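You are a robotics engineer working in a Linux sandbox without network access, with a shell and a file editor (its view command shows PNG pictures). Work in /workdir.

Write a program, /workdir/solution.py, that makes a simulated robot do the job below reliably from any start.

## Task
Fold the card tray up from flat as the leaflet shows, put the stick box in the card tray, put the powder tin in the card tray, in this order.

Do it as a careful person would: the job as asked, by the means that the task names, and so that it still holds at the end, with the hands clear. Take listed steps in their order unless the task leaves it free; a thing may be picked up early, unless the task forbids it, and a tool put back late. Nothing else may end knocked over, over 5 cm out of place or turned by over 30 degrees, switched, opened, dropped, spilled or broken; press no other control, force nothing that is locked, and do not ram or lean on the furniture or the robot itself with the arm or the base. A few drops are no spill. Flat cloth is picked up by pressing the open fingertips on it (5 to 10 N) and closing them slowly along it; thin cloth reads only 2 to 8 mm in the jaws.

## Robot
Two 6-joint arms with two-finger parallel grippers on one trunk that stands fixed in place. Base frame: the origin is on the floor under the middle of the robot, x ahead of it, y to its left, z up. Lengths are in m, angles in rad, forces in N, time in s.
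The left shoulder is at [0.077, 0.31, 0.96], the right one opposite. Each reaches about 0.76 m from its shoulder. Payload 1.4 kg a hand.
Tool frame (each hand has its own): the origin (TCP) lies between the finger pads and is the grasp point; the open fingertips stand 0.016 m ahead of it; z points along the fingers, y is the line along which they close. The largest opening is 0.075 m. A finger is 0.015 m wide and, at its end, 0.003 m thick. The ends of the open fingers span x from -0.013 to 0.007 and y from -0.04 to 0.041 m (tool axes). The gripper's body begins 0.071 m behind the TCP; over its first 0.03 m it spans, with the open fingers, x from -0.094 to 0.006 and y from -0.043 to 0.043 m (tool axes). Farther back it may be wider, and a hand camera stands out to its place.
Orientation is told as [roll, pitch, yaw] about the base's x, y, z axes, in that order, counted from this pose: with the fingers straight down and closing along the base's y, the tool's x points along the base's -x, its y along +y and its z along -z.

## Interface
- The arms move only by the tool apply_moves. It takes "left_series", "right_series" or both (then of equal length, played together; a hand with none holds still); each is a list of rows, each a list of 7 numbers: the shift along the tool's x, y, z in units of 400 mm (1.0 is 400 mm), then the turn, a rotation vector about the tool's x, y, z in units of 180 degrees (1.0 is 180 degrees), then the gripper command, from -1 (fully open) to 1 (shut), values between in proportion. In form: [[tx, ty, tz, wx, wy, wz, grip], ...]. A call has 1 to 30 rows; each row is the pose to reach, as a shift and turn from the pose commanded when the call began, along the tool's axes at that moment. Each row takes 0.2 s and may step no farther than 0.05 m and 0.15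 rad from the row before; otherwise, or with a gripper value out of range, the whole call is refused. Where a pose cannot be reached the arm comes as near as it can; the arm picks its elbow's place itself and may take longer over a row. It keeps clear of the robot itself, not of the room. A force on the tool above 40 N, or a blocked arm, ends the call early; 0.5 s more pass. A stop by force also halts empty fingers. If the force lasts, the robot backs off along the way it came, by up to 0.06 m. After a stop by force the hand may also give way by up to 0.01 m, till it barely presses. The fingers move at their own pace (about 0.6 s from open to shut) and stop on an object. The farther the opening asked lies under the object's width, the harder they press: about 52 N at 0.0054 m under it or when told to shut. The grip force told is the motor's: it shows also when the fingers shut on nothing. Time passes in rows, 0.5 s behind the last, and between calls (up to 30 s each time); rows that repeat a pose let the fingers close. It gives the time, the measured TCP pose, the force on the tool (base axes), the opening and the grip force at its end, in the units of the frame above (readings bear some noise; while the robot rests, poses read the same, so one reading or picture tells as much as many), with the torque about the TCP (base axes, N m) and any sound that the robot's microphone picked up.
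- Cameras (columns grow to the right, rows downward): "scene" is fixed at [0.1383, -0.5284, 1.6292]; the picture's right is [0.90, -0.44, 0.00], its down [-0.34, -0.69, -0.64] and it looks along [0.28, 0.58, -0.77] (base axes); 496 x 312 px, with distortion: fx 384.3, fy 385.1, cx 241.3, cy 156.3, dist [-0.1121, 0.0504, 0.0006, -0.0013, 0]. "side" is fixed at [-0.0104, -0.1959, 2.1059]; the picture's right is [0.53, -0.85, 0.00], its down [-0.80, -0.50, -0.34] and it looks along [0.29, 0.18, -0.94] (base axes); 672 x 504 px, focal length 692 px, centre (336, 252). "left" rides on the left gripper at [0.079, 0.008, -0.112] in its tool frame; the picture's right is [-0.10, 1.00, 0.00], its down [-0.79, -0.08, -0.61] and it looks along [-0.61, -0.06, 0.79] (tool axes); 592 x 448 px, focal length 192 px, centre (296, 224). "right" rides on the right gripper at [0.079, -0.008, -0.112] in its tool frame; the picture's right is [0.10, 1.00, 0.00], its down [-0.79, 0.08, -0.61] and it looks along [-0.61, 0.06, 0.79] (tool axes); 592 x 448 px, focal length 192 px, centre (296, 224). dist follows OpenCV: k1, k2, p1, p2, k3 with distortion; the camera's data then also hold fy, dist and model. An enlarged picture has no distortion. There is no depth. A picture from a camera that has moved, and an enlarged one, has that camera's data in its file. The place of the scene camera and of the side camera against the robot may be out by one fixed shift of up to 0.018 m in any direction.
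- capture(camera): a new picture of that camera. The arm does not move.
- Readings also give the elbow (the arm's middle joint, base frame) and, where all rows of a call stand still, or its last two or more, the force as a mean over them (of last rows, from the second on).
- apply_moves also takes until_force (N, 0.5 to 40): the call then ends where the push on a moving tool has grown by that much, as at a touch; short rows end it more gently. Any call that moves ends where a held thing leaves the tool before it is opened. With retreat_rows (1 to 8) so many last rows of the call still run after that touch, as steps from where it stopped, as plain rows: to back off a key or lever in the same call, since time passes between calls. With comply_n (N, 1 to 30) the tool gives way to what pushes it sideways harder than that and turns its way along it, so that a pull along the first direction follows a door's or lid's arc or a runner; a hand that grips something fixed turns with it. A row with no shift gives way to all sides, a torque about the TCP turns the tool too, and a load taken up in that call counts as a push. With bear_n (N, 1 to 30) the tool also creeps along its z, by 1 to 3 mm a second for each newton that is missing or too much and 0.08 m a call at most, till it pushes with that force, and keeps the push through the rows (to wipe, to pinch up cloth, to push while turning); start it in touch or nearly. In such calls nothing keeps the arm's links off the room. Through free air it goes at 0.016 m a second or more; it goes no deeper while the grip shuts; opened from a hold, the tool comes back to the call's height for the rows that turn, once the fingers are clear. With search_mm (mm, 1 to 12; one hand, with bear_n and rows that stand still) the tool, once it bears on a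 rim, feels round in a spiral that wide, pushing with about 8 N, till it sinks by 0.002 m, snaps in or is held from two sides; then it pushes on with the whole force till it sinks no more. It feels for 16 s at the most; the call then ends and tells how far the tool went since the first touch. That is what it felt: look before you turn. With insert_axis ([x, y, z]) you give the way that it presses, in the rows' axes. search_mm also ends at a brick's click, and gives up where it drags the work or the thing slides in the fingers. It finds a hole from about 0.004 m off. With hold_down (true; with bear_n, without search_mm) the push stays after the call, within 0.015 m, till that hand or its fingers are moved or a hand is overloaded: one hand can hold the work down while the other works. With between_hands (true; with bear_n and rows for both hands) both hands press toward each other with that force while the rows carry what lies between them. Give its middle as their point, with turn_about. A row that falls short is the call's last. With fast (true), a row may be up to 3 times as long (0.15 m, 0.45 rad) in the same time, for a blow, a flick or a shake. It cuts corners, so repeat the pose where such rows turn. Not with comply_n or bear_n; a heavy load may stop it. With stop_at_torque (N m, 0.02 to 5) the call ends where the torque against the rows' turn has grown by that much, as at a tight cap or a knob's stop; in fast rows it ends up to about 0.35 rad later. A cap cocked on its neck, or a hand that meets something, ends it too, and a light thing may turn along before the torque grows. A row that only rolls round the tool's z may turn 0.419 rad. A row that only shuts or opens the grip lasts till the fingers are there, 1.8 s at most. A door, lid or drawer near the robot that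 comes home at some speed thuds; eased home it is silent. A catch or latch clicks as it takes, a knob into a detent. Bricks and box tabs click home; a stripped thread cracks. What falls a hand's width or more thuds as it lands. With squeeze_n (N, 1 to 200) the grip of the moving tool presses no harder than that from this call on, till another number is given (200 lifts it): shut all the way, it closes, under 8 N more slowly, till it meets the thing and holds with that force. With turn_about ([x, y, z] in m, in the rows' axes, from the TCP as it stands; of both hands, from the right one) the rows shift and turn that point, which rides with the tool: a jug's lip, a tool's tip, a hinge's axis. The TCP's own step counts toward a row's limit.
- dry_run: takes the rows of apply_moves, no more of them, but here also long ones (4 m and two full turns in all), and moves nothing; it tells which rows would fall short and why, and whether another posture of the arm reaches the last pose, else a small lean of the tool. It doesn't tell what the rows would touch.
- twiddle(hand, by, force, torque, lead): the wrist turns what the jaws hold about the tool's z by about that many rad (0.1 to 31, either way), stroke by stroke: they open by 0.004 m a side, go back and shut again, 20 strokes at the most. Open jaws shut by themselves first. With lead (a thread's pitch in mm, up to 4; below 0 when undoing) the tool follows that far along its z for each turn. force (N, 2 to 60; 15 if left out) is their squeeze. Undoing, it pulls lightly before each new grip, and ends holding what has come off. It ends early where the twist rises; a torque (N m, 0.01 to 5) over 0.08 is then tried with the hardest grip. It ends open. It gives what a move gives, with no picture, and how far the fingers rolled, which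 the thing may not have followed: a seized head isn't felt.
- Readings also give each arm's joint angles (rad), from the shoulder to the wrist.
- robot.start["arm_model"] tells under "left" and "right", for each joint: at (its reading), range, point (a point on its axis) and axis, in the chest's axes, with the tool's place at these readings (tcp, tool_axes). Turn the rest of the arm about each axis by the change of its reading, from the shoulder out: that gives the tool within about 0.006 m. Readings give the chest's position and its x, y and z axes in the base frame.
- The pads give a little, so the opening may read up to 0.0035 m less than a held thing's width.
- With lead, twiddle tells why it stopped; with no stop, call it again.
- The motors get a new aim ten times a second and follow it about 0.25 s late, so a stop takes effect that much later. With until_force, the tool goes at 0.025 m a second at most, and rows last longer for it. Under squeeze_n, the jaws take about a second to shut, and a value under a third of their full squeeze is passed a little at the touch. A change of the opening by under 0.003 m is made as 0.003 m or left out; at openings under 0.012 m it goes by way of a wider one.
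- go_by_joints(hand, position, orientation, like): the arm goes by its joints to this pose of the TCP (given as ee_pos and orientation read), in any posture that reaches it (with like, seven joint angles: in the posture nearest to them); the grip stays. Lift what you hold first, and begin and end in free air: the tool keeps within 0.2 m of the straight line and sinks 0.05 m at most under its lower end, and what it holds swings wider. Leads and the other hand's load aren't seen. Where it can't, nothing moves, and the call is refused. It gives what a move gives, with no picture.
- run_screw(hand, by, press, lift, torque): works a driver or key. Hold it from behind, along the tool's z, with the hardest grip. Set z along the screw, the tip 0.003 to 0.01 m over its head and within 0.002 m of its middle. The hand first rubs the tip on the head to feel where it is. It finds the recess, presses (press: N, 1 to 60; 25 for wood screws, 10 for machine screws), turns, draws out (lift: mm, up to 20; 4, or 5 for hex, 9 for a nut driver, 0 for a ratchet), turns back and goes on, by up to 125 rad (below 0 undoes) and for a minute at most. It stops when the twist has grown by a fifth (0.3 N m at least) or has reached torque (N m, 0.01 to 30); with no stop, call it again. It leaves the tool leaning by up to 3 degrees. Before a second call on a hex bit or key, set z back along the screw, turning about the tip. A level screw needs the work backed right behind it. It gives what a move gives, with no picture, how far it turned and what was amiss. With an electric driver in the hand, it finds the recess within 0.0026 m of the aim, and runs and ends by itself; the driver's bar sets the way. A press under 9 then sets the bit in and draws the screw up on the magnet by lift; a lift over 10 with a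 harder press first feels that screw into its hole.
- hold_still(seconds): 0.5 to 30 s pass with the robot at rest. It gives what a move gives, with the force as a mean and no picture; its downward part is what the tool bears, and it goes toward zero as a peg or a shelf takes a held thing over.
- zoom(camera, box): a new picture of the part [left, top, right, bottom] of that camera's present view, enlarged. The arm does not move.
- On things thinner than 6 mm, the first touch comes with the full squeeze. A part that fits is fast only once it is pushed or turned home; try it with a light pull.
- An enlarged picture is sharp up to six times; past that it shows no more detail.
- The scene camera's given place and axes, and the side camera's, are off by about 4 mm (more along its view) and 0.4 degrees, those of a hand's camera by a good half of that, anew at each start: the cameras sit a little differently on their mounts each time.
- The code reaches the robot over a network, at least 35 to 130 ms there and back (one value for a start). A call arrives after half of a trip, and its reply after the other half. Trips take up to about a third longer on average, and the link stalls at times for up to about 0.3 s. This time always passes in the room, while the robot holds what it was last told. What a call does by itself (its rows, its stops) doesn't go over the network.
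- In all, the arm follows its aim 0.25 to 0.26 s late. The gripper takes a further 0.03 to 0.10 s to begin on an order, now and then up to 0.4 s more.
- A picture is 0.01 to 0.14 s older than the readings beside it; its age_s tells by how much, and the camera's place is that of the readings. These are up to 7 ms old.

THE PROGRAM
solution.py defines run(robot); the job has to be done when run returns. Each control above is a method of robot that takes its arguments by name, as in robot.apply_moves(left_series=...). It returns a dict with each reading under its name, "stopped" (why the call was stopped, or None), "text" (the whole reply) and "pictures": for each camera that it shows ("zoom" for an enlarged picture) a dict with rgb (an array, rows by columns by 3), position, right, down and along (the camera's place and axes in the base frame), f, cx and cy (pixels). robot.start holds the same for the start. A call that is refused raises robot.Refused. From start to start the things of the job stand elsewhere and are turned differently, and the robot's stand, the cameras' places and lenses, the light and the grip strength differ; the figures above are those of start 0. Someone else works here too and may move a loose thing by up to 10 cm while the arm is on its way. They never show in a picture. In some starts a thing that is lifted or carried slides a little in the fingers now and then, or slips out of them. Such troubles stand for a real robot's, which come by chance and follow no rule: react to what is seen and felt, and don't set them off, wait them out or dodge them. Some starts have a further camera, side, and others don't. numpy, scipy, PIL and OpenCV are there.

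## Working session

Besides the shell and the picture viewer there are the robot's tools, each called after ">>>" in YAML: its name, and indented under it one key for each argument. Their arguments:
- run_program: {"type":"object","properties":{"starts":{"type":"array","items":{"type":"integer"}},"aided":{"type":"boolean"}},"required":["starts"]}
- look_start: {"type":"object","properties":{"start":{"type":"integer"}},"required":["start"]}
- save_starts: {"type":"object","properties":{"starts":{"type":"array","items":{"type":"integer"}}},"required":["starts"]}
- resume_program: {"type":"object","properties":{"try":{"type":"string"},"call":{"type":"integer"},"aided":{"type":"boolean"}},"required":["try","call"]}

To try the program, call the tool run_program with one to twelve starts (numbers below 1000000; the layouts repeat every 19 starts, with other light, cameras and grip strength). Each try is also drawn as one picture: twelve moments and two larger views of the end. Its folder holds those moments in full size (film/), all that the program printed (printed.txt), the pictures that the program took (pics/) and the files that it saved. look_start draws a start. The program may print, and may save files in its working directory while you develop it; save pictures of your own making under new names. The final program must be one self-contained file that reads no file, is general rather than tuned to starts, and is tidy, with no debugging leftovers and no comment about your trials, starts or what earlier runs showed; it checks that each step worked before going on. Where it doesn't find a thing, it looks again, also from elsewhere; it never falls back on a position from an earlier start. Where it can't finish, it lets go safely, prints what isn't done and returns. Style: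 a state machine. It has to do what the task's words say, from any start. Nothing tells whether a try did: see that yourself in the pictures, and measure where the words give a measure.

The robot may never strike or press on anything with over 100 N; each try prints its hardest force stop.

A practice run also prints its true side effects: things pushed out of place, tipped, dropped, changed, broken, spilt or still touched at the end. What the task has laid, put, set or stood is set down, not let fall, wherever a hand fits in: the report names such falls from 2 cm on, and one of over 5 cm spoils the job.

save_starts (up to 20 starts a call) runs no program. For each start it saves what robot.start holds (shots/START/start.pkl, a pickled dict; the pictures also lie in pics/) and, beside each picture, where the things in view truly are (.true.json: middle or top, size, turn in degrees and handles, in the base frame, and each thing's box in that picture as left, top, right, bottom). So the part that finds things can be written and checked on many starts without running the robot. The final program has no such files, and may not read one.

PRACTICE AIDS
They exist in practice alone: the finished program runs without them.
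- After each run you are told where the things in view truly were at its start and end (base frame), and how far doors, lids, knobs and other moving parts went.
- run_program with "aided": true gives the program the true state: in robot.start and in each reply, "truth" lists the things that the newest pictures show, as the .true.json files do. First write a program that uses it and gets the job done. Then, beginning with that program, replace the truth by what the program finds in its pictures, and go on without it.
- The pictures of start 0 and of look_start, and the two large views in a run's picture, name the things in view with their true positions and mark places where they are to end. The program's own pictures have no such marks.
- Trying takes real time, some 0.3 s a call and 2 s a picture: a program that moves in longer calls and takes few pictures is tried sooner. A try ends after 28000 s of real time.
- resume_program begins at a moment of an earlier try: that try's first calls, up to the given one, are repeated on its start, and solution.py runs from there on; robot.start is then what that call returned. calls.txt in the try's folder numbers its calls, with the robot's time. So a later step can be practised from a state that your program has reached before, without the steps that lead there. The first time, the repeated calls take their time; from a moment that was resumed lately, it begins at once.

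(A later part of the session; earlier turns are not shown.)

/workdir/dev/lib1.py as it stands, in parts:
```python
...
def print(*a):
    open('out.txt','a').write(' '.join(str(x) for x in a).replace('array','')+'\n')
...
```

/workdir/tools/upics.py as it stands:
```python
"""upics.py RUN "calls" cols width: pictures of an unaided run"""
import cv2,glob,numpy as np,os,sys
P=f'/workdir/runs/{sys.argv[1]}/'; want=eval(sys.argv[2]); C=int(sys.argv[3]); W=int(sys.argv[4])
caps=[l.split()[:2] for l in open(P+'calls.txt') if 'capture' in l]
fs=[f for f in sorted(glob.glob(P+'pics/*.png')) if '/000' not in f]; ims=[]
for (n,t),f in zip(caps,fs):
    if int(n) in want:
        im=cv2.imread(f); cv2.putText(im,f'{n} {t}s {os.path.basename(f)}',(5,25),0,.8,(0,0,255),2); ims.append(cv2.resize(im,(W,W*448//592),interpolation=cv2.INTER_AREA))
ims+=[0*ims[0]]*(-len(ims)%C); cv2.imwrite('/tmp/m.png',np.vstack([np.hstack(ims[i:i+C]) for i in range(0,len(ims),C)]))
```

>>> run_program:
  starts: [132,133,135,136,137,138,139,140,148,161]
  aided: false

```text
start 132: the program ran to its end; ended at 1023 s after 403 calls; force stops 0; side effects: none; picture: runs/090_start132/film.png
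truly, at the start (base frame, m): card tray middle [0.442, -0.017, 0.747], turned -120.0 degrees; stick box middle [0.51, 0.29, 0.757], turned 17.0 degrees; card tray inside top [0.445, -0.019, 0.749], turned -120.0 degrees; powder tin middle [0.518, -0.286, 0.768], turned 52.0 degrees; card tray right front ear middle [0.293, -0.086, 0.747], turned to 0.0 degrees (shut 90.0, open 0.0); card tray right wall top middle [0.357, -0.164, 0.747], turned to 0.0 degrees (shut 90.0, open 0.0); card tray right outer wall middle [0.373, -0.136, 0.747], turned to 0.0 degrees (shut 90.0, open 0.0); card tray right inner wall middle [0.341, -0.192, 0.747], turned to 0.0 degrees (shut 90.0, open 0.0); card tray front wall middle [0.359, 0.031, 0.747], turned to 0.0 degrees (shut 90.0, open 0.0); card tray left front ear middle [0.428, 0.147, 0.747], turned to 0.0 degrees (shut 90.0, open 0.0); card tray right back ear middle [0.456, -0.181, 0.747], turned to 0.0 degrees (shut 90.0, open 0.0); card tray left outer wall middle [0.511, 0.102, 0.747], turned to 0.0 degrees (shut 90.0, open 0.0); card tray left wall top middle [0.527, 0.13, 0.747], turned to 0.0 degrees (shut 90.0, open 0.0); card tray back wall middle [0.525, -0.065, 0.747], turned to 0.0 degrees (shut 90.0, open 0.0); card tray left inner wall middle [0.543, 0.157, 0.747], turned to 0.0 degrees (shut 90.0, open 0.0); card tray left back ear middle [0.591, 0.052, 0.747], turned to 0.0 degrees (shut 90.0, open 0.0)
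truly, at the end (base frame, m): card tray middle [0.374, -0.006, 0.747], turned -91.0 degrees; stick box middle [0.371, 0.02, 0.76], turned -91.0 degrees; card tray inside top [0.378, -0.006, 0.749], turned -91.0 degrees; powder tin middle [0.369, -0.071, 0.771], turned 80.0 degrees; card tray right wall top middle [0.372, -0.111, 0.806], turned to 87.2 degrees (shut 90.0, open 0.0); card tray right front ear middle [0.335, -0.11, 0.775], turned to 89.6 degrees (shut 90.0, open 0.0); card tray left wall top middle [0.376, 0.099, 0.806], turned to 87.6 degrees (shut 90.0, open 0.0); card tray right outer wall middle [0.372, -0.115, 0.777], turned to 89.5 degrees (shut 90.0, open 0.0); card tray left front ear middle [0.339, 0.1, 0.775], turned to 89.6 degrees (shut 90.0, open 0.0); card tray right inner wall middle [0.372, -0.107, 0.777], turned to 92.1 degrees (shut 90.0, open 0.0); card tray left outer wall middle [0.376, 0.102, 0.777], turned to 89.5 degrees (shut 90.0, open 0.0); card tray left inner wall middle [0.376, 0.095, 0.777], turned to 91.6 degrees (shut 90.0, open 0.0); card tray right back ear middle [0.409, -0.112, 0.776], turned to 89.6 degrees (shut 90.0, open 0.0); card tray left back ear middle [0.413, 0.098, 0.776], turned to 89.6 degrees (shut 90.0, open 0.0); card tray front wall middle [0.307, -0.005, 0.777], turned to 89.9 degrees (shut 90.0, open 0.0); card tray back wall middle [0.441, -0.008, 0.777], turned to 89.5 degrees (shut 90.0, open 0.0)
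truly, parts that move: card tray right front ear turns from 90 (shut) to 0 (open) degrees: 0 at the start, -12.5 to 152.9 on the way, 89.6 at the end; card tray right wall top turns from 90 (shut) to 0 (open) degrees: 0 at the start, 0 to 98.2 on the way, 87.2 at the end; card tray right outer wall turns from 90 (shut) to 0 (open) degrees: 0 at the start, 0 to 90.8 on the way, 89.5 at the end; card tray right inner wall turns from 90 (shut) to 0 (open) degrees: 0 at the start, 0 to 111.9 on the way, 92.1 at the end; card tray front wall turns from 90 (shut) to 0 (open) degrees: 0 at the start, 0 to 140.7 on the way, 89.9 at the end; card tray left front ear turns from 90 (shut) to 0 (open) degrees: 0 at the start, -12.5 to 154.2 on the way, 89.6 at the end; card tray right back ear turns from 90 (shut) to 0 (open) degrees: 0 at the start, -27.9 to 151.3 on the way, 89.6 at the end; card tray left outer wall turns from 90 (shut) to 0 (open) degrees: 0 at the start, 0 to 90.5 on the way, 89.5 at the end
Done.

start 133: the program ran to its end; ended at 1054 s after 433 calls; force stops 0; side effects: none; picture: runs/090_start133/film.png
truly, at the start (base frame, m): card tray middle [0.354, -0.007, 0.739], turned -119.0 degrees; stick box middle [0.44, 0.239, 0.749], turned -17.0 degrees; card tray inside top [0.358, -0.009, 0.741], turned -119.0 degrees; powder tin middle [0.508, -0.298, 0.76], turned -16.0 degrees; card tray left front ear middle [0.336, 0.156, 0.739], turned to 0.0 degrees (shut 90.0, open 0.0); card tray right inner wall middle [0.257, -0.184, 0.739], turned to 0.0 degrees (shut 90.0, open 0.0); card tray right back ear middle [0.372, -0.17, 0.739], turned to 0.0 degrees (shut 90.0, open 0.0); card tray left inner wall middle [0.451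, 0.17, 0.739], turned to 0.0 degrees (shut 90.0, open 0.0); card tray right wall top middle [0.273, -0.156, 0.739], turned to 0.0 degrees (shut 90.0, open 0.0); card tray left wall top middle [0.436, 0.142, 0.739], turned to 0.0 degrees (shut 90.0, open 0.0)
truly, at the end (base frame, m): card tray middle [0.376, -0.035, 0.739], turned -92.0 degrees; stick box middle [0.372, -0.002, 0.752], turned -92.0 degrees; card tray inside top [0.38, -0.035, 0.741], turned -92.0 degrees; powder tin middle [0.37, -0.097, 0.763], turned 72.0 degrees; card tray right wall top middle [0.372, -0.14, 0.797], turned to 88.6 degrees (shut 90.0, open 0.0); card tray right front ear middle [0.335, -0.139, 0.767], turned to 89.6 degrees (shut 90.0, open 0.0); card tray right outer wall middle [0.372, -0.144, 0.769], turned to 89.5 degrees (shut 90.0, open 0.0); card tray right inner wall middle [0.372, -0.136, 0.769], turned to 90.7 degrees (shut 90.0, open 0.0); card tray right back ear middle [0.409, -0.141, 0.767], turned to 89.6 degrees (shut 90.0, open 0.0); card tray left wall top middle [0.38, 0.07, 0.797], turned to 87.7 degrees (shut 90.0, open 0.0); card tray left front ear middle [0.343, 0.071, 0.767], turned to 89.6 degrees (shut 90.0, open 0.0); card tray left outer wall middle [0.38, 0.073, 0.769], turned to 89.5 degrees (shut 90.0, open 0.0); card tray left inner wall middle [0.379, 0.066, 0.769], turned to 91.6 degrees (shut 90.0, open 0.0); card tray front wall middle [0.309, -0.033, 0.768], turned to 89.4 degrees (shut 90.0, open 0.0); card tray left back ear middle [0.416, 0.069, 0.767], turned to 89.6 degrees (shut 90.0, open 0.0); card tray back wall middle [0.442, -0.037, 0.768], turned to 89.6 degrees (shut 90.0, open 0.0)
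truly, parts that move: card tray left front ear turns from 90 (shut) to 0 (open) degrees: 0 at the start, -12.4 to 148.6 on the way, 89.6 at the end; card tray right inner wall turns from 90 (shut) to 0 (open) degrees: 0 at the start, 0 to 111.7 on the way, 90.7 at the end; card tray right back ear turns from 90 (shut) to 0 (open) degrees: 0 at the start, -28 to 154.7 on the way, 89.6 at the end; card tray left inner wall turns from 90 (shut) to 0 (open) degrees: 0 at the start, 0 to 106.5 on the way, 91.6 at the end; card tray right wall top turns from 90 (shut) to 0 (open) degrees: 0 at the start, 0 to 99.5 on the way, 88.6 at the end; card tray left wall top turns from 90 (shut) to 0 (open) degrees: 0 at the start, 0 to 99.8 on the way, 87.7 at the end; card tray left outer wall turns from 90 (shut) to 0 (open) degrees: 0 at the start, 0 to 90.5 on the way, 89.5 at the end; card tray left back ear turns from 90 (shut) to 0 (open) degrees: 0 at the start, -28 to 153.5 on the way, 89.6 at the end
Done.

start 135: the program ran to its end; ended at 1264 s after 507 calls; force stops 1, the hardest at 40 N; side effects: none; picture: runs/090_start135/film.png
truly, at the start (base frame, m): card tray middle [0.306, -0.031, 0.732], turned 88.0 degrees; stick box middle [0.438, 0.179, 0.741], turned -53.0 degrees; card tray inside top [0.302, -0.031, 0.733], turned 88.0 degrees; powder tin middle [0.386, -0.413, 0.752], turned 52.0 degrees; card tray right inner wall middle [0.314, 0.17, 0.732], turned to 0.0 degrees (shut 90.0, open 0.0); card tray right wall top middle [0.313, 0.138, 0.732], turned to 0.0 degrees (shut 90.0, open 0.0); card tray left inner wall middle [0.298, -0.233, 0.732], turned to 0.0 degrees (shut 90.0, open 0.0); card tray right outer wall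 middle [0.312, 0.106, 0.732], turned to 0.0 degrees (shut 90.0, open 0.0); card tray right back ear middle [0.217, 0.107, 0.732], turned to 0.0 degrees (shut 90.0, open 0.0); card tray right front ear middle [0.406, 0.099, 0.732], turned to 0.0 degrees (shut 90.0, open 0.0); card tray left wall top middle [0.3, -0.201, 0.732], turned to 0.0 degrees (shut 90.0, open 0.0)
truly, at the end (base frame, m): card tray middle [0.345, -0.034, 0.732], turned 78.0 degrees; stick box middle [0.347, -0.003, 0.744], turned -102.0 degrees; card tray inside top [0.341, -0.033, 0.733], turned 78.0 degrees; powder tin middle [0.329, -0.092, 0.755], turned 126.0 degrees; card tray left wall top middle [0.322, -0.136, 0.79], turned to 88.8 degrees (shut 90.0, open 0.0); card tray left outer wall middle [0.321, -0.14, 0.761], turned to 89.5 degrees (shut 90.0, open 0.0); card tray left inner wall middle [0.323, -0.133, 0.762], turned to 90.5 degrees (shut 90.0, open 0.0); card tray left front ear middle [0.358, -0.144, 0.76], turned to 89.6 degrees (shut 90.0, open 0.0); card tray left back ear middle [0.286, -0.128, 0.76], turned to 89.6 degrees (shut 90.0, open 0.0); card tray right wall top middle [0.367, 0.069, 0.79], turned to 88.3 degrees (shut 90.0, open 0.0); card tray right back ear middle [0.331, 0.077, 0.76], turned to 89.6 degrees (shut 90.0, open 0.0); card tray right outer wall middle [0.368, 0.072, 0.761], turned to 89.5 degrees (shut 90.0, open 0.0); card tray right inner wall middle [0.366, 0.065, 0.762], turned to 91.0 degrees (shut 90.0, open 0.0); card tray right front ear middle [0.403, 0.061, 0.76], turned to 89.6 degrees (shut 90.0, open 0.0); card tray front wall middle [0.409, -0.048, 0.761], turned to 90.2 degrees (shut 90.0, open 0.0); card tray back wall middle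 [0.279, -0.019, 0.761], turned to 89.5 degrees (shut 90.0, open 0.0)
truly, parts that move: card tray right inner wall turns from 90 (shut) to 0 (open) degrees: 0 at the start, 0 to 111.6 on the way, 91 at the end; card tray right wall top turns from 90 (shut) to 0 (open) degrees: 0 at the start, 0 to 99.7 on the way, 88.3 at the end; card tray left inner wall turns from 90 (shut) to 0 (open) degrees: 0 at the start, 0 to 112.1 on the way, 90.5 at the end; card tray right outer wall turns from 90 (shut) to 0 (open) degrees: 0 at the start, -0.1 to 90.5 on the way, 89.5 at the end; card tray right back ear turns from 90 (shut) to 0 (open) degrees: 0 at the start, -10.9 to 151.8 on the way, 89.6 at the end; card tray right front ear turns from 90 (shut) to 0 (open) degrees: 0 at the start, -25.4 to 152.2 on the way, 89.6 at the end; card tray left wall top turns from 90 (shut) to 0 (open) degrees: 0 at the start, 0 to 98.9 on the way, 88.8 at the end; card tray front wall turns from 90 (shut) to 0 (open) degrees: 0 at the start, 0 to 145.5 on the way, 90.2 at the end
fold_wall: the left arm stopped short: stopped in row 3 (left hand): the force on the tool passed its limit at 40 N (the readings are from after the stop); the commanded pose is now the measured one
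Done.

start 136: the program ran to its end; ended at 1047 s after 432 calls; force stops 0; side effects: none; picture: runs/090_start136/film.png
truly, at the start (base frame, m): card tray middle [0.46, 0.101, 0.749], turned 109.0 degrees; stick box middle [0.355, 0.411, 0.759], turned 151.0 degrees; card tray inside top [0.457, 0.1, 0.751], turned 109.0 degrees; powder tin middle [0.58, -0.147, 0.77], turned 63.0 degrees; card tray right inner wall middle [0.395, 0.292, 0.749], turned to 0.0 degrees (shut 90.0, open 0.0); card tray right wall top middle [0.406, 0.262, 0.749], turned to 0.0 degrees (shut 90.0, open 0.0); card tray right back ear middle [0.328, 0.198, 0.749], turned to 0.0 degrees (shut 90.0, open 0.0); card tray right outer wall middle [0.416, 0.231, 0.749], turned to 0.0 degrees (shut 90.0, open 0.0); card tray right front ear middle [0.506, 0.259, 0.749], turned to 0.0 degrees (shut 90.0, open 0.0); card tray left back ear middle [0.415, -0.057, 0.749], turned to 0.0 degrees (shut 90.0, open 0.0)
truly, at the end (base frame, m): card tray middle [0.4, -0.027, 0.749], turned 94.0 degrees; stick box middle [0.394, 0.001, 0.762], turned 95.0 degrees; card tray inside top [0.396, -0.027, 0.751], turned 94.0 degrees; powder tin middle [0.401, -0.093, 0.773], turned 158.0 degrees; card tray left wall top middle [0.408, -0.132, 0.807], turned to 87.6 degrees (shut 90.0, open 0.0); card tray left back ear middle [0.371, -0.134, 0.777], turned to 89.6 degrees (shut 90.0, open 0.0); card tray left outer wall middle [0.408, -0.135, 0.778], turned to 89.5 degrees (shut 90.0, open 0.0); card tray left inner wall middle [0.407, -0.128, 0.779], turned to 91.7 degrees (shut 90.0, open 0.0); card tray right wall top middle [0.392, 0.078, 0.807], turned to 88.9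 degrees (shut 90.0, open 0.0); card tray left front ear middle [0.444, -0.129, 0.777], turned to 89.6 degrees (shut 90.0, open 0.0); card tray right back ear middle [0.356, 0.075, 0.777], turned to 89.6 degrees (shut 90.0, open 0.0); card tray right outer wall middle [0.392, 0.082, 0.778], turned to 89.5 degrees (shut 90.0, open 0.0); card tray right inner wall middle [0.393, 0.074, 0.779], turned to 90.4 degrees (shut 90.0, open 0.0); card tray right front ear middle [0.429, 0.081, 0.777], turned to 89.6 degrees (shut 90.0, open 0.0); card tray back wall middle [0.334, -0.032, 0.778], turned to 90.2 degrees (shut 90.0, open 0.0); card tray front wall middle [0.466, -0.022, 0.778], turned to 89.7 degrees (shut 90.0, open 0.0)
truly, parts that move: card tray right inner wall turns from 90 (shut) to 0 (open) degrees: 0 at the start, 0 to 107.2 on the way, 90.4 at the end; card tray right wall top turns from 90 (shut) to 0 (open) degrees: 0 at the start, 0 to 99.7 on the way, 88.9 at the end; card tray right back ear turns from 90 (shut) to 0 (open) degrees: 0 at the start, -23.5 to 148.5 on the way, 89.6 at the end; card tray right outer wall turns from 90 (shut) to 0 (open) degrees: 0 at the start, -0.2 to 90.5 on the way, 89.5 at the end; card tray right front ear turns from 90 (shut) to 0 (open) degrees: 0 at the start, -12.5 to 149.7 on the way, 89.6 at the end; card tray left back ear turns from 90 (shut) to 0 (open) degrees: 0 at the start, -23.5 to 154.1 on the way, 89.6 at the end; card tray back wall turns from 90 (shut) to 0 (open) degrees: 0 at the start, 0 to 144.7 on the way, 90.2 at the end; card tray front wall turns from 90 (shut) to 0 (open) degrees: 0 at the start, 0 to 140.7 on the way, 89.7 at the end
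Done.

start 137: the program ran to its end; ended at 1029 s after 411 calls; force stops 0; side effects: none; picture: runs/090_start137/film.png
truly, at the start (base frame, m): card tray middle [0.451, 0.072, 0.735], turned -66.0 degrees; stick box middle [0.415, 0.39, 0.744], turned 8.0 degrees; card tray inside top [0.454, 0.074, 0.736], turned -66.0 degrees; powder tin middle [0.582, -0.193, 0.755], turned 118.0 degrees; card tray left inner wall middle [0.368, 0.256, 0.735], turned to 0.0 degrees (shut 90.0, open 0.0); card tray left wall top middle [0.381, 0.227, 0.735], turned to 0.0 degrees (shut 90.0, open 0.0); card tray right front ear middle [0.42, -0.089, 0.735], turned to 0.0 degrees (shut 90.0, open 0.0); card tray left outer wall middle [0.394, 0.198, 0.735], turned to 0.0 degrees (shut 90.0, open 0.0); card tray left front ear middle [0.309, 0.157, 0.735], turned to 0.0 degrees (shut 90.0, open 0.0)
truly, at the end (base frame, m): card tray middle [0.372, -0.013, 0.735], turned -83.0 degrees; stick box middle [0.365, 0.016, 0.747], turned -82.0 degrees; card tray inside top [0.376, -0.012, 0.736], turned -83.0 degrees; powder tin middle [0.375, -0.081, 0.758], turned -145.0 degrees; card tray right wall top middle [0.384, -0.117, 0.793], turned to 87.3 degrees (shut 90.0, open 0.0); card tray right front ear middle [0.348, -0.121, 0.763], turned to 89.6 degrees (shut 90.0, open 0.0); card tray left wall top middle [0.359, 0.092, 0.793], turned to 86.8 degrees (shut 90.0, open 0.0); card tray right outer wall middle [0.385, -0.12, 0.764], turned to 89.5 degrees (shut 90.0, open 0.0); card tray right inner wall middle [0.384, -0.113, 0.765], turned to 91.9 degrees (shut 90.0, open 0.0); card tray left front ear middle [0.323, 0.087, 0.763], turned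 to 89.6 degrees (shut 90.0, open 0.0); card tray left outer wall middle [0.359, 0.095, 0.764], turned to 89.5 degrees (shut 90.0, open 0.0); card tray left inner wall middle [0.36, 0.088, 0.765], turned to 92.5 degrees (shut 90.0, open 0.0); card tray right back ear middle [0.421, -0.113, 0.763], turned to 89.6 degrees (shut 90.0, open 0.0); card tray left back ear middle [0.396, 0.096, 0.763], turned to 89.6 degrees (shut 90.0, open 0.0); card tray front wall middle [0.306, -0.02, 0.764], turned to 90.1 degrees (shut 90.0, open 0.0); card tray back wall middle [0.438, -0.005, 0.764], turned to 89.9 degrees (shut 90.0, open 0.0)
truly, parts that move: card tray left inner wall turns from 90 (shut) to 0 (open) degrees: 0 at the start, 0 to 111.7 on the way, 92.5 at the end; card tray left wall top turns from 90 (shut) to 0 (open) degrees: 0 at the start, 0 to 99.6 on the way, 86.8 at the end; card tray right front ear turns from 90 (shut) to 0 (open) degrees: 0 at the start, -26.9 to 151.6 on the way, 89.6 at the end; card tray left outer wall turns from 90 (shut) to 0 (open) degrees: 0 at the start, 0 to 90.5 on the way, 89.5 at the end; card tray left front ear turns from 90 (shut) to 0 (open) degrees: 0 at the start, -26.9 to 149.1 on the way, 89.6 at the end; card tray left back ear turns from 90 (shut) to 0 (open) degrees: 0 at the start, -21.1 to 152 on the way, 89.6 at the end; card tray back wall turns from 90 (shut) to 0 (open) degrees: 0 at the start, 0 to 143.9 on the way, 89.9 at the end; card tray front wall turns from 90 (shut) to 0 (open) degrees: 0 at the start, 0 to 145.9 on the way, 90.1 at the end
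Done.

start 138: the program ran to its end; ended at 1016 s after 417 calls; force stops 0; side effects: none; picture: runs/090_start138/film.png
truly, at the start (base frame, m): card tray middle [0.373, -0.013, 0.734], turned -64.0 degrees; stick box middle [0.359, 0.296, 0.744], turned 16.0 degrees; card tray inside top [0.376, -0.011, 0.736], turned -64.0 degrees; powder tin middle [0.518, -0.302, 0.755], turned -42.0 degrees; card tray left back ear middle [0.398, 0.15, 0.734], turned to 0.0 degrees (shut 90.0, open 0.0); card tray left wall top middle [0.298, 0.14, 0.734], turned to 0.0 degrees (shut 90.0, open 0.0); card tray left outer wall middle [0.312, 0.111, 0.734], turned to 0.0 degrees (shut 90.0, open 0.0); card tray left inner wall middle [0.284, 0.169, 0.734], turned to 0.0 degrees (shut 90.0, open 0.0); card tray right front ear middle [0.347, -0.175, 0.734], turned to 0.0 degrees (shut 90.0, open 0.0); card tray front wall middle [0.287, -0.055, 0.734], turned to 0.0 degrees (shut 90.0, open 0.0); card tray left front ear middle [0.229, 0.067, 0.734], turned to 0.0 degrees (shut 90.0, open 0.0); card tray back wall middle [0.459, 0.029, 0.734], turned to 0.0 degrees (shut 90.0, open 0.0); card tray right outer wall middle [0.433, -0.136, 0.734], turned to 0.0 degrees (shut 90.0, open 0.0); card tray right wall top middle [0.447, -0.165, 0.734], turned to 0.0 degrees (shut 90.0, open 0.0); card tray right inner wall middle [0.461, -0.194, 0.734], turned to 0.0 degrees (shut 90.0, open 0.0); card tray right back ear middle [0.516, -0.092, 0.734], turned to 0.0 degrees (shut 90.0, open 0.0)
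truly, at the end (base frame, m): card tray middle [0.38, -0.036, 0.734], turned -87.0 degrees; stick box middle [0.378, -0.01, 0.747], turned -87.0 degrees; card tray inside top [0.384, -0.036, 0.736], turned -87.0 degrees; powder tin middle [0.38, -0.099, 0.758], turned 21.0 degrees; card tray right wall top middle [0.386, -0.141, 0.792], turned to 88.4 degrees (shut 90.0, open 0.0); card tray right front ear middle [0.349, -0.143, 0.762], turned to 89.6 degrees (shut 90.0, open 0.0); card tray right outer wall middle [0.386, -0.144, 0.764], turned to 89.5 degrees (shut 90.0, open 0.0); card tray right inner wall middle [0.386, -0.137, 0.764], turned to 90.9 degrees (shut 90.0, open 0.0); card tray right back ear middle [0.423, -0.139, 0.762], turned to 89.6 degrees (shut 90.0, open 0.0); card tray left wall top middle [0.375, 0.069, 0.792], turned to 88.8 degrees (shut 90.0, open 0.0); card tray left front ear middle [0.338, 0.067, 0.762], turned to 89.6 degrees (shut 90.0, open 0.0); card tray left outer wall middle [0.375, 0.072, 0.764], turned to 89.5 degrees (shut 90.0, open 0.0); card tray left inner wall middle [0.375, 0.065, 0.764], turned to 90.5 degrees (shut 90.0, open 0.0); card tray left back ear middle [0.412, 0.071, 0.762], turned to 89.6 degrees (shut 90.0, open 0.0); card tray front wall middle [0.314, -0.04, 0.763], turned to 89.4 degrees (shut 90.0, open 0.0); card tray back wall middle [0.447, -0.032, 0.763], turned to 89.7 degrees (shut 90.0, open 0.0)
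truly, parts that move: card tray left back ear turns from 90 (shut) to 0 (open) degrees: 0 at the start, -25.3 to 149.2 on the way, 89.6 at the end; card tray left wall top turns from 90 (shut) to 0 (open) degrees: 0 at the start, 0 to 99.7 on the way, 88.8 at the end; card tray left outer wall turns from 90 (shut) to 0 (open) degrees: 0 at the start, 0 to 90.5 on the way, 89.5 at the end; card tray left inner wall turns from 90 (shut) to 0 (open) degrees: 0 at the start, 0 to 107.4 on the way, 90.5 at the end; card tray right front ear turns from 90 (shut) to 0 (open) degrees: 0 at the start, -13.3 to 153.5 on the way, 89.6 at the end; card tray front wall turns from 90 (shut) to 0 (open) degrees: 0 at the start, 0 to 141.1 on the way, 89.4 at the end; card tray left front ear turns from 90 (shut) to 0 (open) degrees: 0 at the start, -13.3 to 146.9 on the way, 89.6 at the end; card tray back wall turns from 90 (shut) to 0 (open) degrees: 0 at the start, 0 to 145.4 on the way, 89.7 at the end
Done.

start 139: the program ran to its end; ended at 1116 s after 454 calls; force stops 0; side effects: none; picture: runs/090_start139/film.png
truly, at the start (base frame, m): card tray middle [0.492, 0.069, 0.748], turned -60.0 degrees; stick box middle [0.353, 0.342, 0.758], turned 81.0 degrees; card tray inside top [0.495, 0.071, 0.75], turned -60.0 degrees; powder tin middle [0.71, -0.207, 0.769], turned -148.0 degrees; card tray left inner wall middle [0.391, 0.244, 0.748], turned to 0.0 degrees (shut 90.0, open 0.0); card tray left wall top middle [0.407, 0.216, 0.748], turned to 0.0 degrees (shut 90.0, open 0.0); card tray left front ear middle [0.343, 0.139, 0.748], turned to 0.0 degrees (shut 90.0, open 0.0); card tray left outer wall middle [0.423, 0.188, 0.748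], turned to 0.0 degrees (shut 90.0, open 0.0); card tray left back ear middle [0.506, 0.233, 0.748], turned to 0.0 degrees (shut 90.0, open 0.0); card tray front wall middle [0.409, 0.021, 0.748], turned to 0.0 degrees (shut 90.0, open 0.0); card tray back wall middle [0.575, 0.117, 0.748], turned to 0.0 degrees (shut 90.0, open 0.0); card tray right front ear middle [0.477, -0.095, 0.748], turned to 0.0 degrees (shut 90.0, open 0.0); card tray right outer wall middle [0.56, -0.05, 0.748], turned to 0.0 degrees (shut 90.0, open 0.0); card tray right back ear middle [0.64, -0.001, 0.748], turned to 0.0 degrees (shut 90.0, open 0.0)
truly, at the end (base frame, m): card tray middle [0.412, -0.039, 0.748], turned -91.0 degrees; stick box middle [0.41, -0.01, 0.761], turned -91.0 degrees; card tray inside top [0.416, -0.039, 0.75], turned -91.0 degrees; powder tin middle [0.41, -0.097, 0.772], turned -57.0 degrees; card tray right wall top middle [0.411, -0.144, 0.807], turned to 87.2 degrees (shut 90.0, open 0.0); card tray right front ear middle [0.374, -0.144, 0.776], turned to 89.6 degrees (shut 90.0, open 0.0); card tray right outer wall middle [0.411, -0.148, 0.778], turned to 89.5 degrees (shut 90.0, open 0.0); card tray right inner wall middle [0.411, -0.141, 0.778], turned to 92.1 degrees (shut 90.0, open 0.0); card tray right back ear middle [0.448, -0.145, 0.776], turned to 89.6 degrees (shut 90.0, open 0.0); card tray left wall top middle [0.413, 0.066, 0.807], turned to 89.0 degrees (shut 90.0, open 0.0); card tray left front ear middle [0.377, 0.066, 0.776], turned to 89.6 degrees (shut 90.0, open 0.0); card tray left outer wall middle [0.413, 0.069, 0.778], turned to 89.5 degrees (shut 90.0, open 0.0); card tray left inner wall middle [0.413, 0.062, 0.778],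 turned to 90.3 degrees (shut 90.0, open 0.0); card tray front wall middle [0.346, -0.038, 0.778], turned to 90.5 degrees (shut 90.0, open 0.0); card tray left back ear middle [0.45, 0.065, 0.776], turned to 89.6 degrees (shut 90.0, open 0.0); card tray back wall middle [0.479, -0.04, 0.778], turned to 89.6 degrees (shut 90.0, open 0.0)
truly, parts that move: card tray left inner wall turns from 90 (shut) to 0 (open) degrees: 0 at the start, 0 to 108 on the way, 90.3 at the end; card tray left wall top turns from 90 (shut) to 0 (open) degrees: 0 at the start, 0 to 99.7 on the way, 89 at the end; card tray left front ear turns from 90 (shut) to 0 (open) degrees: 0 at the start, -27.9 to 146.9 on the way, 89.6 at the end; card tray left outer wall turns from 90 (shut) to 0 (open) degrees: 0 at the start, -0.2 to 90.5 on the way, 89.5 at the end; card tray left back ear turns from 90 (shut) to 0 (open) degrees: 0 at the start, -12.6 to 150.7 on the way, 89.6 at the end; card tray front wall turns from 90 (shut) to 0 (open) degrees: 0 at the start, 0 to 146.9 on the way, 90.5 at the end; card tray back wall turns from 90 (shut) to 0 (open) degrees: 0 at the start, 0 to 140.8 on the way, 89.6 at the end; card tray right front ear turns from 90 (shut) to 0 (open) degrees: 0 at the start, -27.9 to 149.4 on the way, 89.6 at the end
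Done.

start 140: the program ran to its end; ended at 1037 s after 411 calls; force stops 0; side effects: none; picture: runs/090_start140/film.png
truly, at the start (base frame, m): card tray middle [0.443, 0.148, 0.746], turned -69.0 degrees; stick box middle [0.489, 0.469, 0.755], turned 175.0 degrees; card tray inside top [0.447, 0.149, 0.747], turned -69.0 degrees; powder tin middle [0.569, -0.133, 0.766], turned -174.0 degrees; card tray left inner wall middle [0.372, 0.337, 0.746], turned to 0.0 degrees (shut 90.0, open 0.0); card tray left wall top middle [0.383, 0.307, 0.746], turned to 0.0 degrees (shut 90.0, open 0.0); card tray left front ear middle [0.307, 0.241, 0.746], turned to 0.0 degrees (shut 90.0, open 0.0); card tray left outer wall middle [0.395, 0.277, 0.746], turned to 0.0 degrees (shut 90.0, open 0.0); card tray left back ear middle [0.484, 0.307, 0.746], turned to 0.0 degrees (shut 90.0, open 0.0); card tray right front ear middle [0.402, -0.011, 0.746], turned to 0.0 degrees (shut 90.0, open 0.0)
truly, at the end (base frame, m): card tray middle [0.394, 0.033, 0.746], turned -80.0 degrees; stick box middle [0.387, 0.061, 0.758], turned 100.0 degrees; card tray inside top [0.398, 0.033, 0.747], turned -80.0 degrees; powder tin middle [0.402, -0.028, 0.769], turned -72.0 degrees; card tray left wall top middle [0.375, 0.136, 0.804], turned to 87.2 degrees (shut 90.0, open 0.0); card tray left front ear middle [0.339, 0.13, 0.774], turned to 89.6 degrees (shut 90.0, open 0.0); card tray left outer wall middle [0.375, 0.14, 0.775], turned to 89.5 degrees (shut 90.0, open 0.0); card tray left inner wall middle [0.376, 0.133, 0.776], turned to 92.1 degrees (shut 90.0, open 0.0); card tray left back ear middle [0.411, 0.143, 0.774], turned to 89.6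 degrees (shut 90.0, open 0.0); card tray right front ear middle [0.376, -0.077, 0.774], turned to 89.6 degrees (shut 90.0, open 0.0); card tray right wall top middle [0.412, -0.071, 0.804], turned to 89.0 degrees (shut 90.0, open 0.0); card tray right outer wall middle [0.413, -0.074, 0.775], turned to 89.5 degrees (shut 90.0, open 0.0); card tray right inner wall middle [0.412, -0.067, 0.776], turned to 90.3 degrees (shut 90.0, open 0.0); card tray front wall middle [0.328, 0.021, 0.775], turned to 90.2 degrees (shut 90.0, open 0.0); card tray right back ear middle [0.448, -0.064, 0.774], turned to 89.6 degrees (shut 90.0, open 0.0); card tray back wall middle [0.459, 0.044, 0.775], turned to 90.2 degrees (shut 90.0, open 0.0)
truly, parts that move: card tray left inner wall turns from 90 (shut) to 0 (open) degrees: 0 at the start, 0 to 111.7 on the way, 92.1 at the end; card tray left wall top turns from 90 (shut) to 0 (open) degrees: 0 at the start, 0 to 99.7 on the way, 87.2 at the end; card tray left front ear turns from 90 (shut) to 0 (open) degrees: 0 at the start, -21.6 to 149.3 on the way, 89.6 at the end; card tray left outer wall turns from 90 (shut) to 0 (open) degrees: 0 at the start, 0 to 90.5 on the way, 89.5 at the end; card tray left back ear turns from 90 (shut) to 0 (open) degrees: 0 at the start, -13 to 153.1 on the way, 89.6 at the end; card tray right front ear turns from 90 (shut) to 0 (open) degrees: 0 at the start, -21.6 to 152.5 on the way, 89.6 at the end; card tray back wall turns from 90 (shut) to 0 (open) degrees: 0 at the start, 0 to 141 on the way, 90.2 at the end; card tray front wall turns from 90 (shut) to 0 (open) degrees: 0 at the start, 0 to 144 on the way, 90.2 at the end
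Done.

start 148: the program ran to its end; ended at 1089 s after 438 calls; force stops 0; side effects: none; picture: runs/090_start148/film.png
truly, at the start (base frame, m): card tray middle [0.5, -0.036, 0.743], turned 75.0 degrees; stick box middle [0.578, 0.269, 0.753], turned 160.0 degrees; card tray inside top [0.496, -0.035, 0.745], turned 75.0 degrees; powder tin middle [0.489, -0.307, 0.764], turned 102.0 degrees; card tray left back ear middle [0.373, -0.141, 0.743], turned to 0.0 degrees (shut 90.0, open 0.0); card tray left inner wall middle [0.447, -0.231, 0.743], turned to 0.0 degrees (shut 90.0, open 0.0); card tray left wall top middle [0.455, -0.2, 0.743], turned to 0.0 degrees (shut 90.0, open 0.0); card tray left outer wall middle [0.464, -0.169, 0.743], turned to 0.0 degrees (shut 90.0, open 0.0); card tray left front ear middle [0.555, -0.191, 0.743], turned to 0.0 degrees (shut 90.0, open 0.0); card tray back wall middle [0.407, -0.011, 0.743], turned to 0.0 degrees (shut 90.0, open 0.0); card tray front wall middle [0.592, -0.061, 0.743], turned to 0.0 degrees (shut 90.0, open 0.0); card tray right back ear middle [0.444, 0.119, 0.743], turned to 0.0 degrees (shut 90.0, open 0.0); card tray right outer wall middle [0.536, 0.097, 0.743], turned to 0.0 degrees (shut 90.0, open 0.0); card tray right front ear middle [0.626, 0.069, 0.743], turned to 0.0 degrees (shut 90.0, open 0.0); card tray right wall top middle [0.544, 0.128, 0.743], turned to 0.0 degrees (shut 90.0, open 0.0); leaflet middle [0.759, 0.007, 0.874], turned -91.0 degrees
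truly, at the end (base frame, m): card tray middle [0.39, -0.011, 0.743], turned 88.0 degrees; stick box middle [0.385, 0.022, 0.756], turned 88.0 degrees; card tray inside top [0.386, -0.011, 0.745], turned 88.0 degrees; powder tin middle [0.384, -0.069, 0.767], turned -172.0 degrees; card tray left wall top middle [0.386, -0.116, 0.801], turned to 89.3 degrees (shut 90.0, open 0.0); card tray left back ear middle [0.35, -0.115, 0.771], turned to 89.6 degrees (shut 90.0, open 0.0); card tray left outer wall middle [0.386, -0.119, 0.772], turned to 89.5 degrees (shut 90.0, open 0.0); card tray right wall top middle [0.393, 0.094, 0.801], turned to 89.2 degrees (shut 90.0, open 0.0); card tray left inner wall middle [0.386, -0.112, 0.773], turned to 90.0 degrees (shut 90.0, open 0.0); card tray right back ear middle [0.356, 0.095, 0.771], turned to 89.6 degrees (shut 90.0, open 0.0); card tray right outer wall middle [0.393, 0.098, 0.772], turned to 89.5 degrees (shut 90.0, open 0.0); card tray left front ear middle [0.423, -0.117, 0.771], turned to 89.6 degrees (shut 90.0, open 0.0); card tray right inner wall middle [0.393, 0.09, 0.773], turned to 90.1 degrees (shut 90.0, open 0.0); card tray right front ear middle [0.43, 0.093, 0.771], turned to 89.6 degrees (shut 90.0, open 0.0); card tray back wall middle [0.323, -0.009, 0.772], turned to 89.9 degrees (shut 90.0, open 0.0); card tray front wall middle [0.456, -0.013, 0.772], turned to 89.4 degrees (shut 90.0, open 0.0)
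truly, parts that move: card tray left back ear turns from 90 (shut) to 0 (open) degrees: 0 at the start, -12.3 to 151.7 on the way, 89.6 at the end; card tray left inner wall turns from 90 (shut) to 0 (open) degrees: 0 at the start, 0 to 107.3 on the way, 90 at the end; card tray left wall top turns from 90 (shut) to 0 (open) degrees: 0 at the start, 0 to 99.4 on the way, 89.3 at the end; card tray left outer wall turns from 90 (shut) to 0 (open) degrees: 0 at the start, 0 to 90.9 on the way, 89.5 at the end; card tray left front ear turns from 90 (shut) to 0 (open) degrees: 0 at the start, -27.9 to 149.3 on the way, 89.6 at the end; card tray back wall turns from 90 (shut) to 0 (open) degrees: 0 at the start, 0 to 140.6 on the way, 89.9 at the end; card tray front wall turns from 90 (shut) to 0 (open) degrees: 0 at the start, 0 to 146.9 on the way, 89.4 at the end; card tray right back ear turns from 90 (shut) to 0 (open) degrees: 0 at the start, -12.3 to 149.9 on the way, 89.6 at the end
pack: the fingers missed the stick box
Done.

start 161: the program ran to its end; ended at 1072 s after 426 calls; force stops 0; side effects: none; picture: runs/090_start161/film.png
truly, at the start (base frame, m): card tray middle [0.477, -0.064, 0.75], turned -70.0 degrees; stick box middle [0.708, 0.13, 0.76], turned -93.0 degrees; card tray inside top [0.481, -0.062, 0.752], turned -70.0 degrees; powder tin middle [0.517, -0.414, 0.771], turned -40.0 degrees; card tray left inner wall middle [0.407, 0.125, 0.75], turned to 0.0 degrees (shut 90.0, open 0.0); card tray left wall top middle [0.418, 0.095, 0.75], turned to 0.0 degrees (shut 90.0, open 0.0); card tray right front ear middle [0.436, -0.223, 0.75], turned to 0.0 degrees (shut 90.0, open 0.0); card tray left outer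 wall middle [0.43, 0.065, 0.75], turned to 0.0 degrees (shut 90.0, open 0.0); card tray left front ear middle [0.342, 0.03, 0.75], turned to 0.0 degrees (shut 90.0, open 0.0)
truly, at the end (base frame, m): card tray middle [0.38, -0.008, 0.75], turned -82.0 degrees; stick box middle [0.372, 0.02, 0.763], turned -82.0 degrees; card tray inside top [0.384, -0.008, 0.752], turned -82.0 degrees; powder tin middle [0.384, -0.071, 0.774], turned -3.0 degrees; card tray right front ear middle [0.358, -0.117, 0.779], turned to 89.6 degrees (shut 90.0, open 0.0); card tray right wall top middle [0.394, -0.112, 0.809], turned to 87.6 degrees (shut 90.0, open 0.0); card tray left wall top middle [0.366, 0.096, 0.809], turned to 89.1 degrees (shut 90.0, open 0.0); card tray right outer wall middle [0.395, -0.116, 0.78], turned to 89.5 degrees (shut 90.0, open 0.0); card tray left front ear middle [0.329, 0.091, 0.779], turned to 89.6 degrees (shut 90.0, open 0.0); card tray left outer wall middle [0.365, 0.099, 0.78], turned to 89.5 degrees (shut 90.0, open 0.0); card tray right inner wall middle [0.394, -0.109, 0.78], turned to 91.7 degrees (shut 90.0, open 0.0); card tray left inner wall middle [0.366, 0.092, 0.78], turned to 90.2 degrees (shut 90.0, open 0.0); card tray left back ear middle [0.403, 0.101, 0.779], turned to 89.6 degrees (shut 90.0, open 0.0); card tray right back ear middle [0.431, -0.107, 0.779], turned to 89.6 degrees (shut 90.0, open 0.0); card tray front wall middle [0.314, -0.017, 0.78], turned to 89.4 degrees (shut 90.0, open 0.0); card tray back wall middle [0.446, 0.001, 0.78], turned to 89.4 degrees (shut 90.0, open 0.0)
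truly, parts that move: card tray left inner wall turns from 90 (shut) to 0 (open) degrees: 0 at the start, 0 to 105.4 on the way, 90.2 at the end; card tray left wall top turns from 90 (shut) to 0 (open) degrees: 0 at the start, -0.1 to 99.8 on the way, 89.1 at the end; card tray right front ear turns from 90 (shut) to 0 (open) degrees: 0 at the start, -12.5 to 152.1 on the way, 89.6 at the end; card tray left outer wall turns from 90 (shut) to 0 (open) degrees: 0 at the start, 0 to 90.5 on the way, 89.5 at the end; card tray left front ear turns from 90 (shut) to 0 (open) degrees: 0 at the start, -12.5 to 151.8 on the way, 89.6 at the end; card tray left back ear turns from 90 (shut) to 0 (open) degrees: 0 at the start, -71.6 to 149.1 on the way, 89.6 at the end; card tray front wall turns from 90 (shut) to 0 (open) degrees: 0 at the start, 0 to 140.7 on the way, 89.4 at the end; card tray back wall turns from 90 (shut) to 0 (open) degrees: 0 at the start, 0 to 158.9 on the way, 89.4 at the end
Done.
```

```bash
cd /workdir; python - <<'EOF'
import cv2,glob,numpy as np
ims=[]
for r in sorted(glob.glob('/workdir/runs/090_*')):
    im=cv2.imread(sorted(glob.glob(r+'/film/*.png'))[-1]); im=cv2.resize(im,(400,252),interpolation=cv2.INTER_AREA); cv2.putText(im,r[-3:],(5,22),0,.7,(0,0,255),2); ims.append(im)
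ims+=[0*ims[0]]*2; cv2.imwrite('/tmp/ends.png',np.vstack([np.hstack(ims[i:i+4]) for i in range(0,12,4)]))
EOF
grep capture runs/090_start148/calls.txt | tail -16 | tr '\n' ' '; python tools/upics.py 090_start148 "range(368,412)" 4 330
```

```text
332 846.3 s capture 350 881.9 s capture 361 912.2 s capture 363 914.1 s capture 369 935.1 s capture 374 948.9 s capture 377 952.1 s capture 390 979.9 s capture 395 993.8 s capture 400 1007.1 s capture 403 1011.4 s capture 411 1029.2 s capture 415 1039.2 s capture 420 1052.6 s capture 428 1069.7 s capture 432 1079.1 s capture 
```

View /tmp/ends.png

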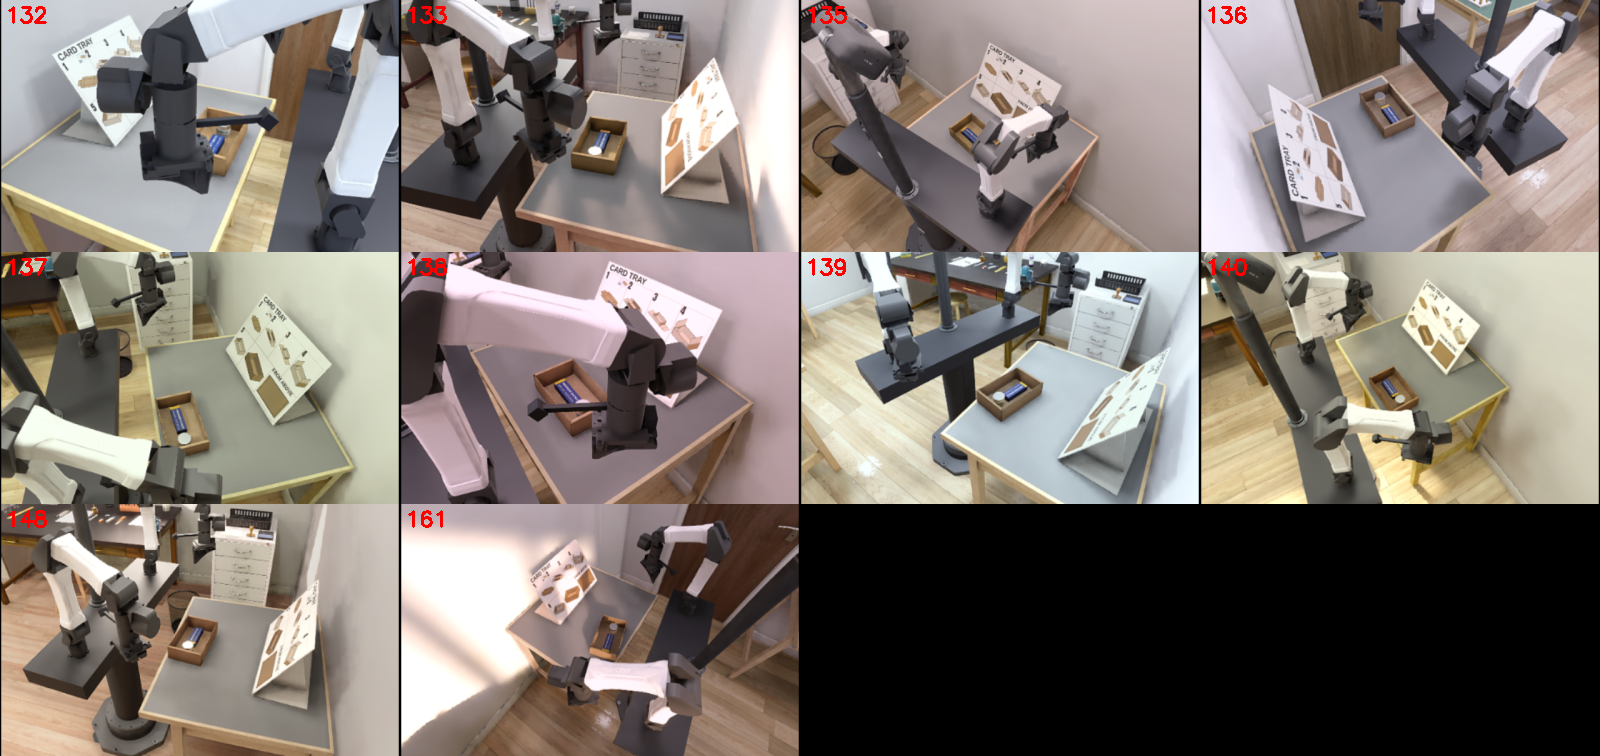

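View /tmp/m.png

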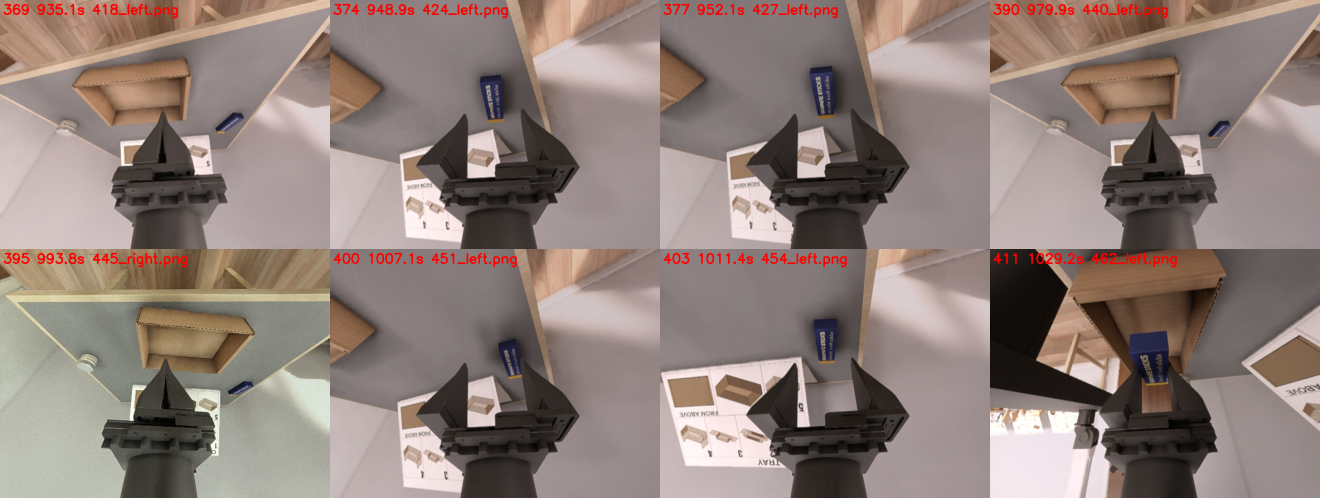

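```bash
cd /workdir && cmp solution.py dev/solution_090.py && echo same && python -c "import ast;ast.parse(open('solution.py').read());print('parses')" && wc -l solution.py && grep -nE "open\(|pickle|np\.load|imread|truth|imwrite|\.save\(" solution.py
```

```text
same
parses
1797 solution.py
```

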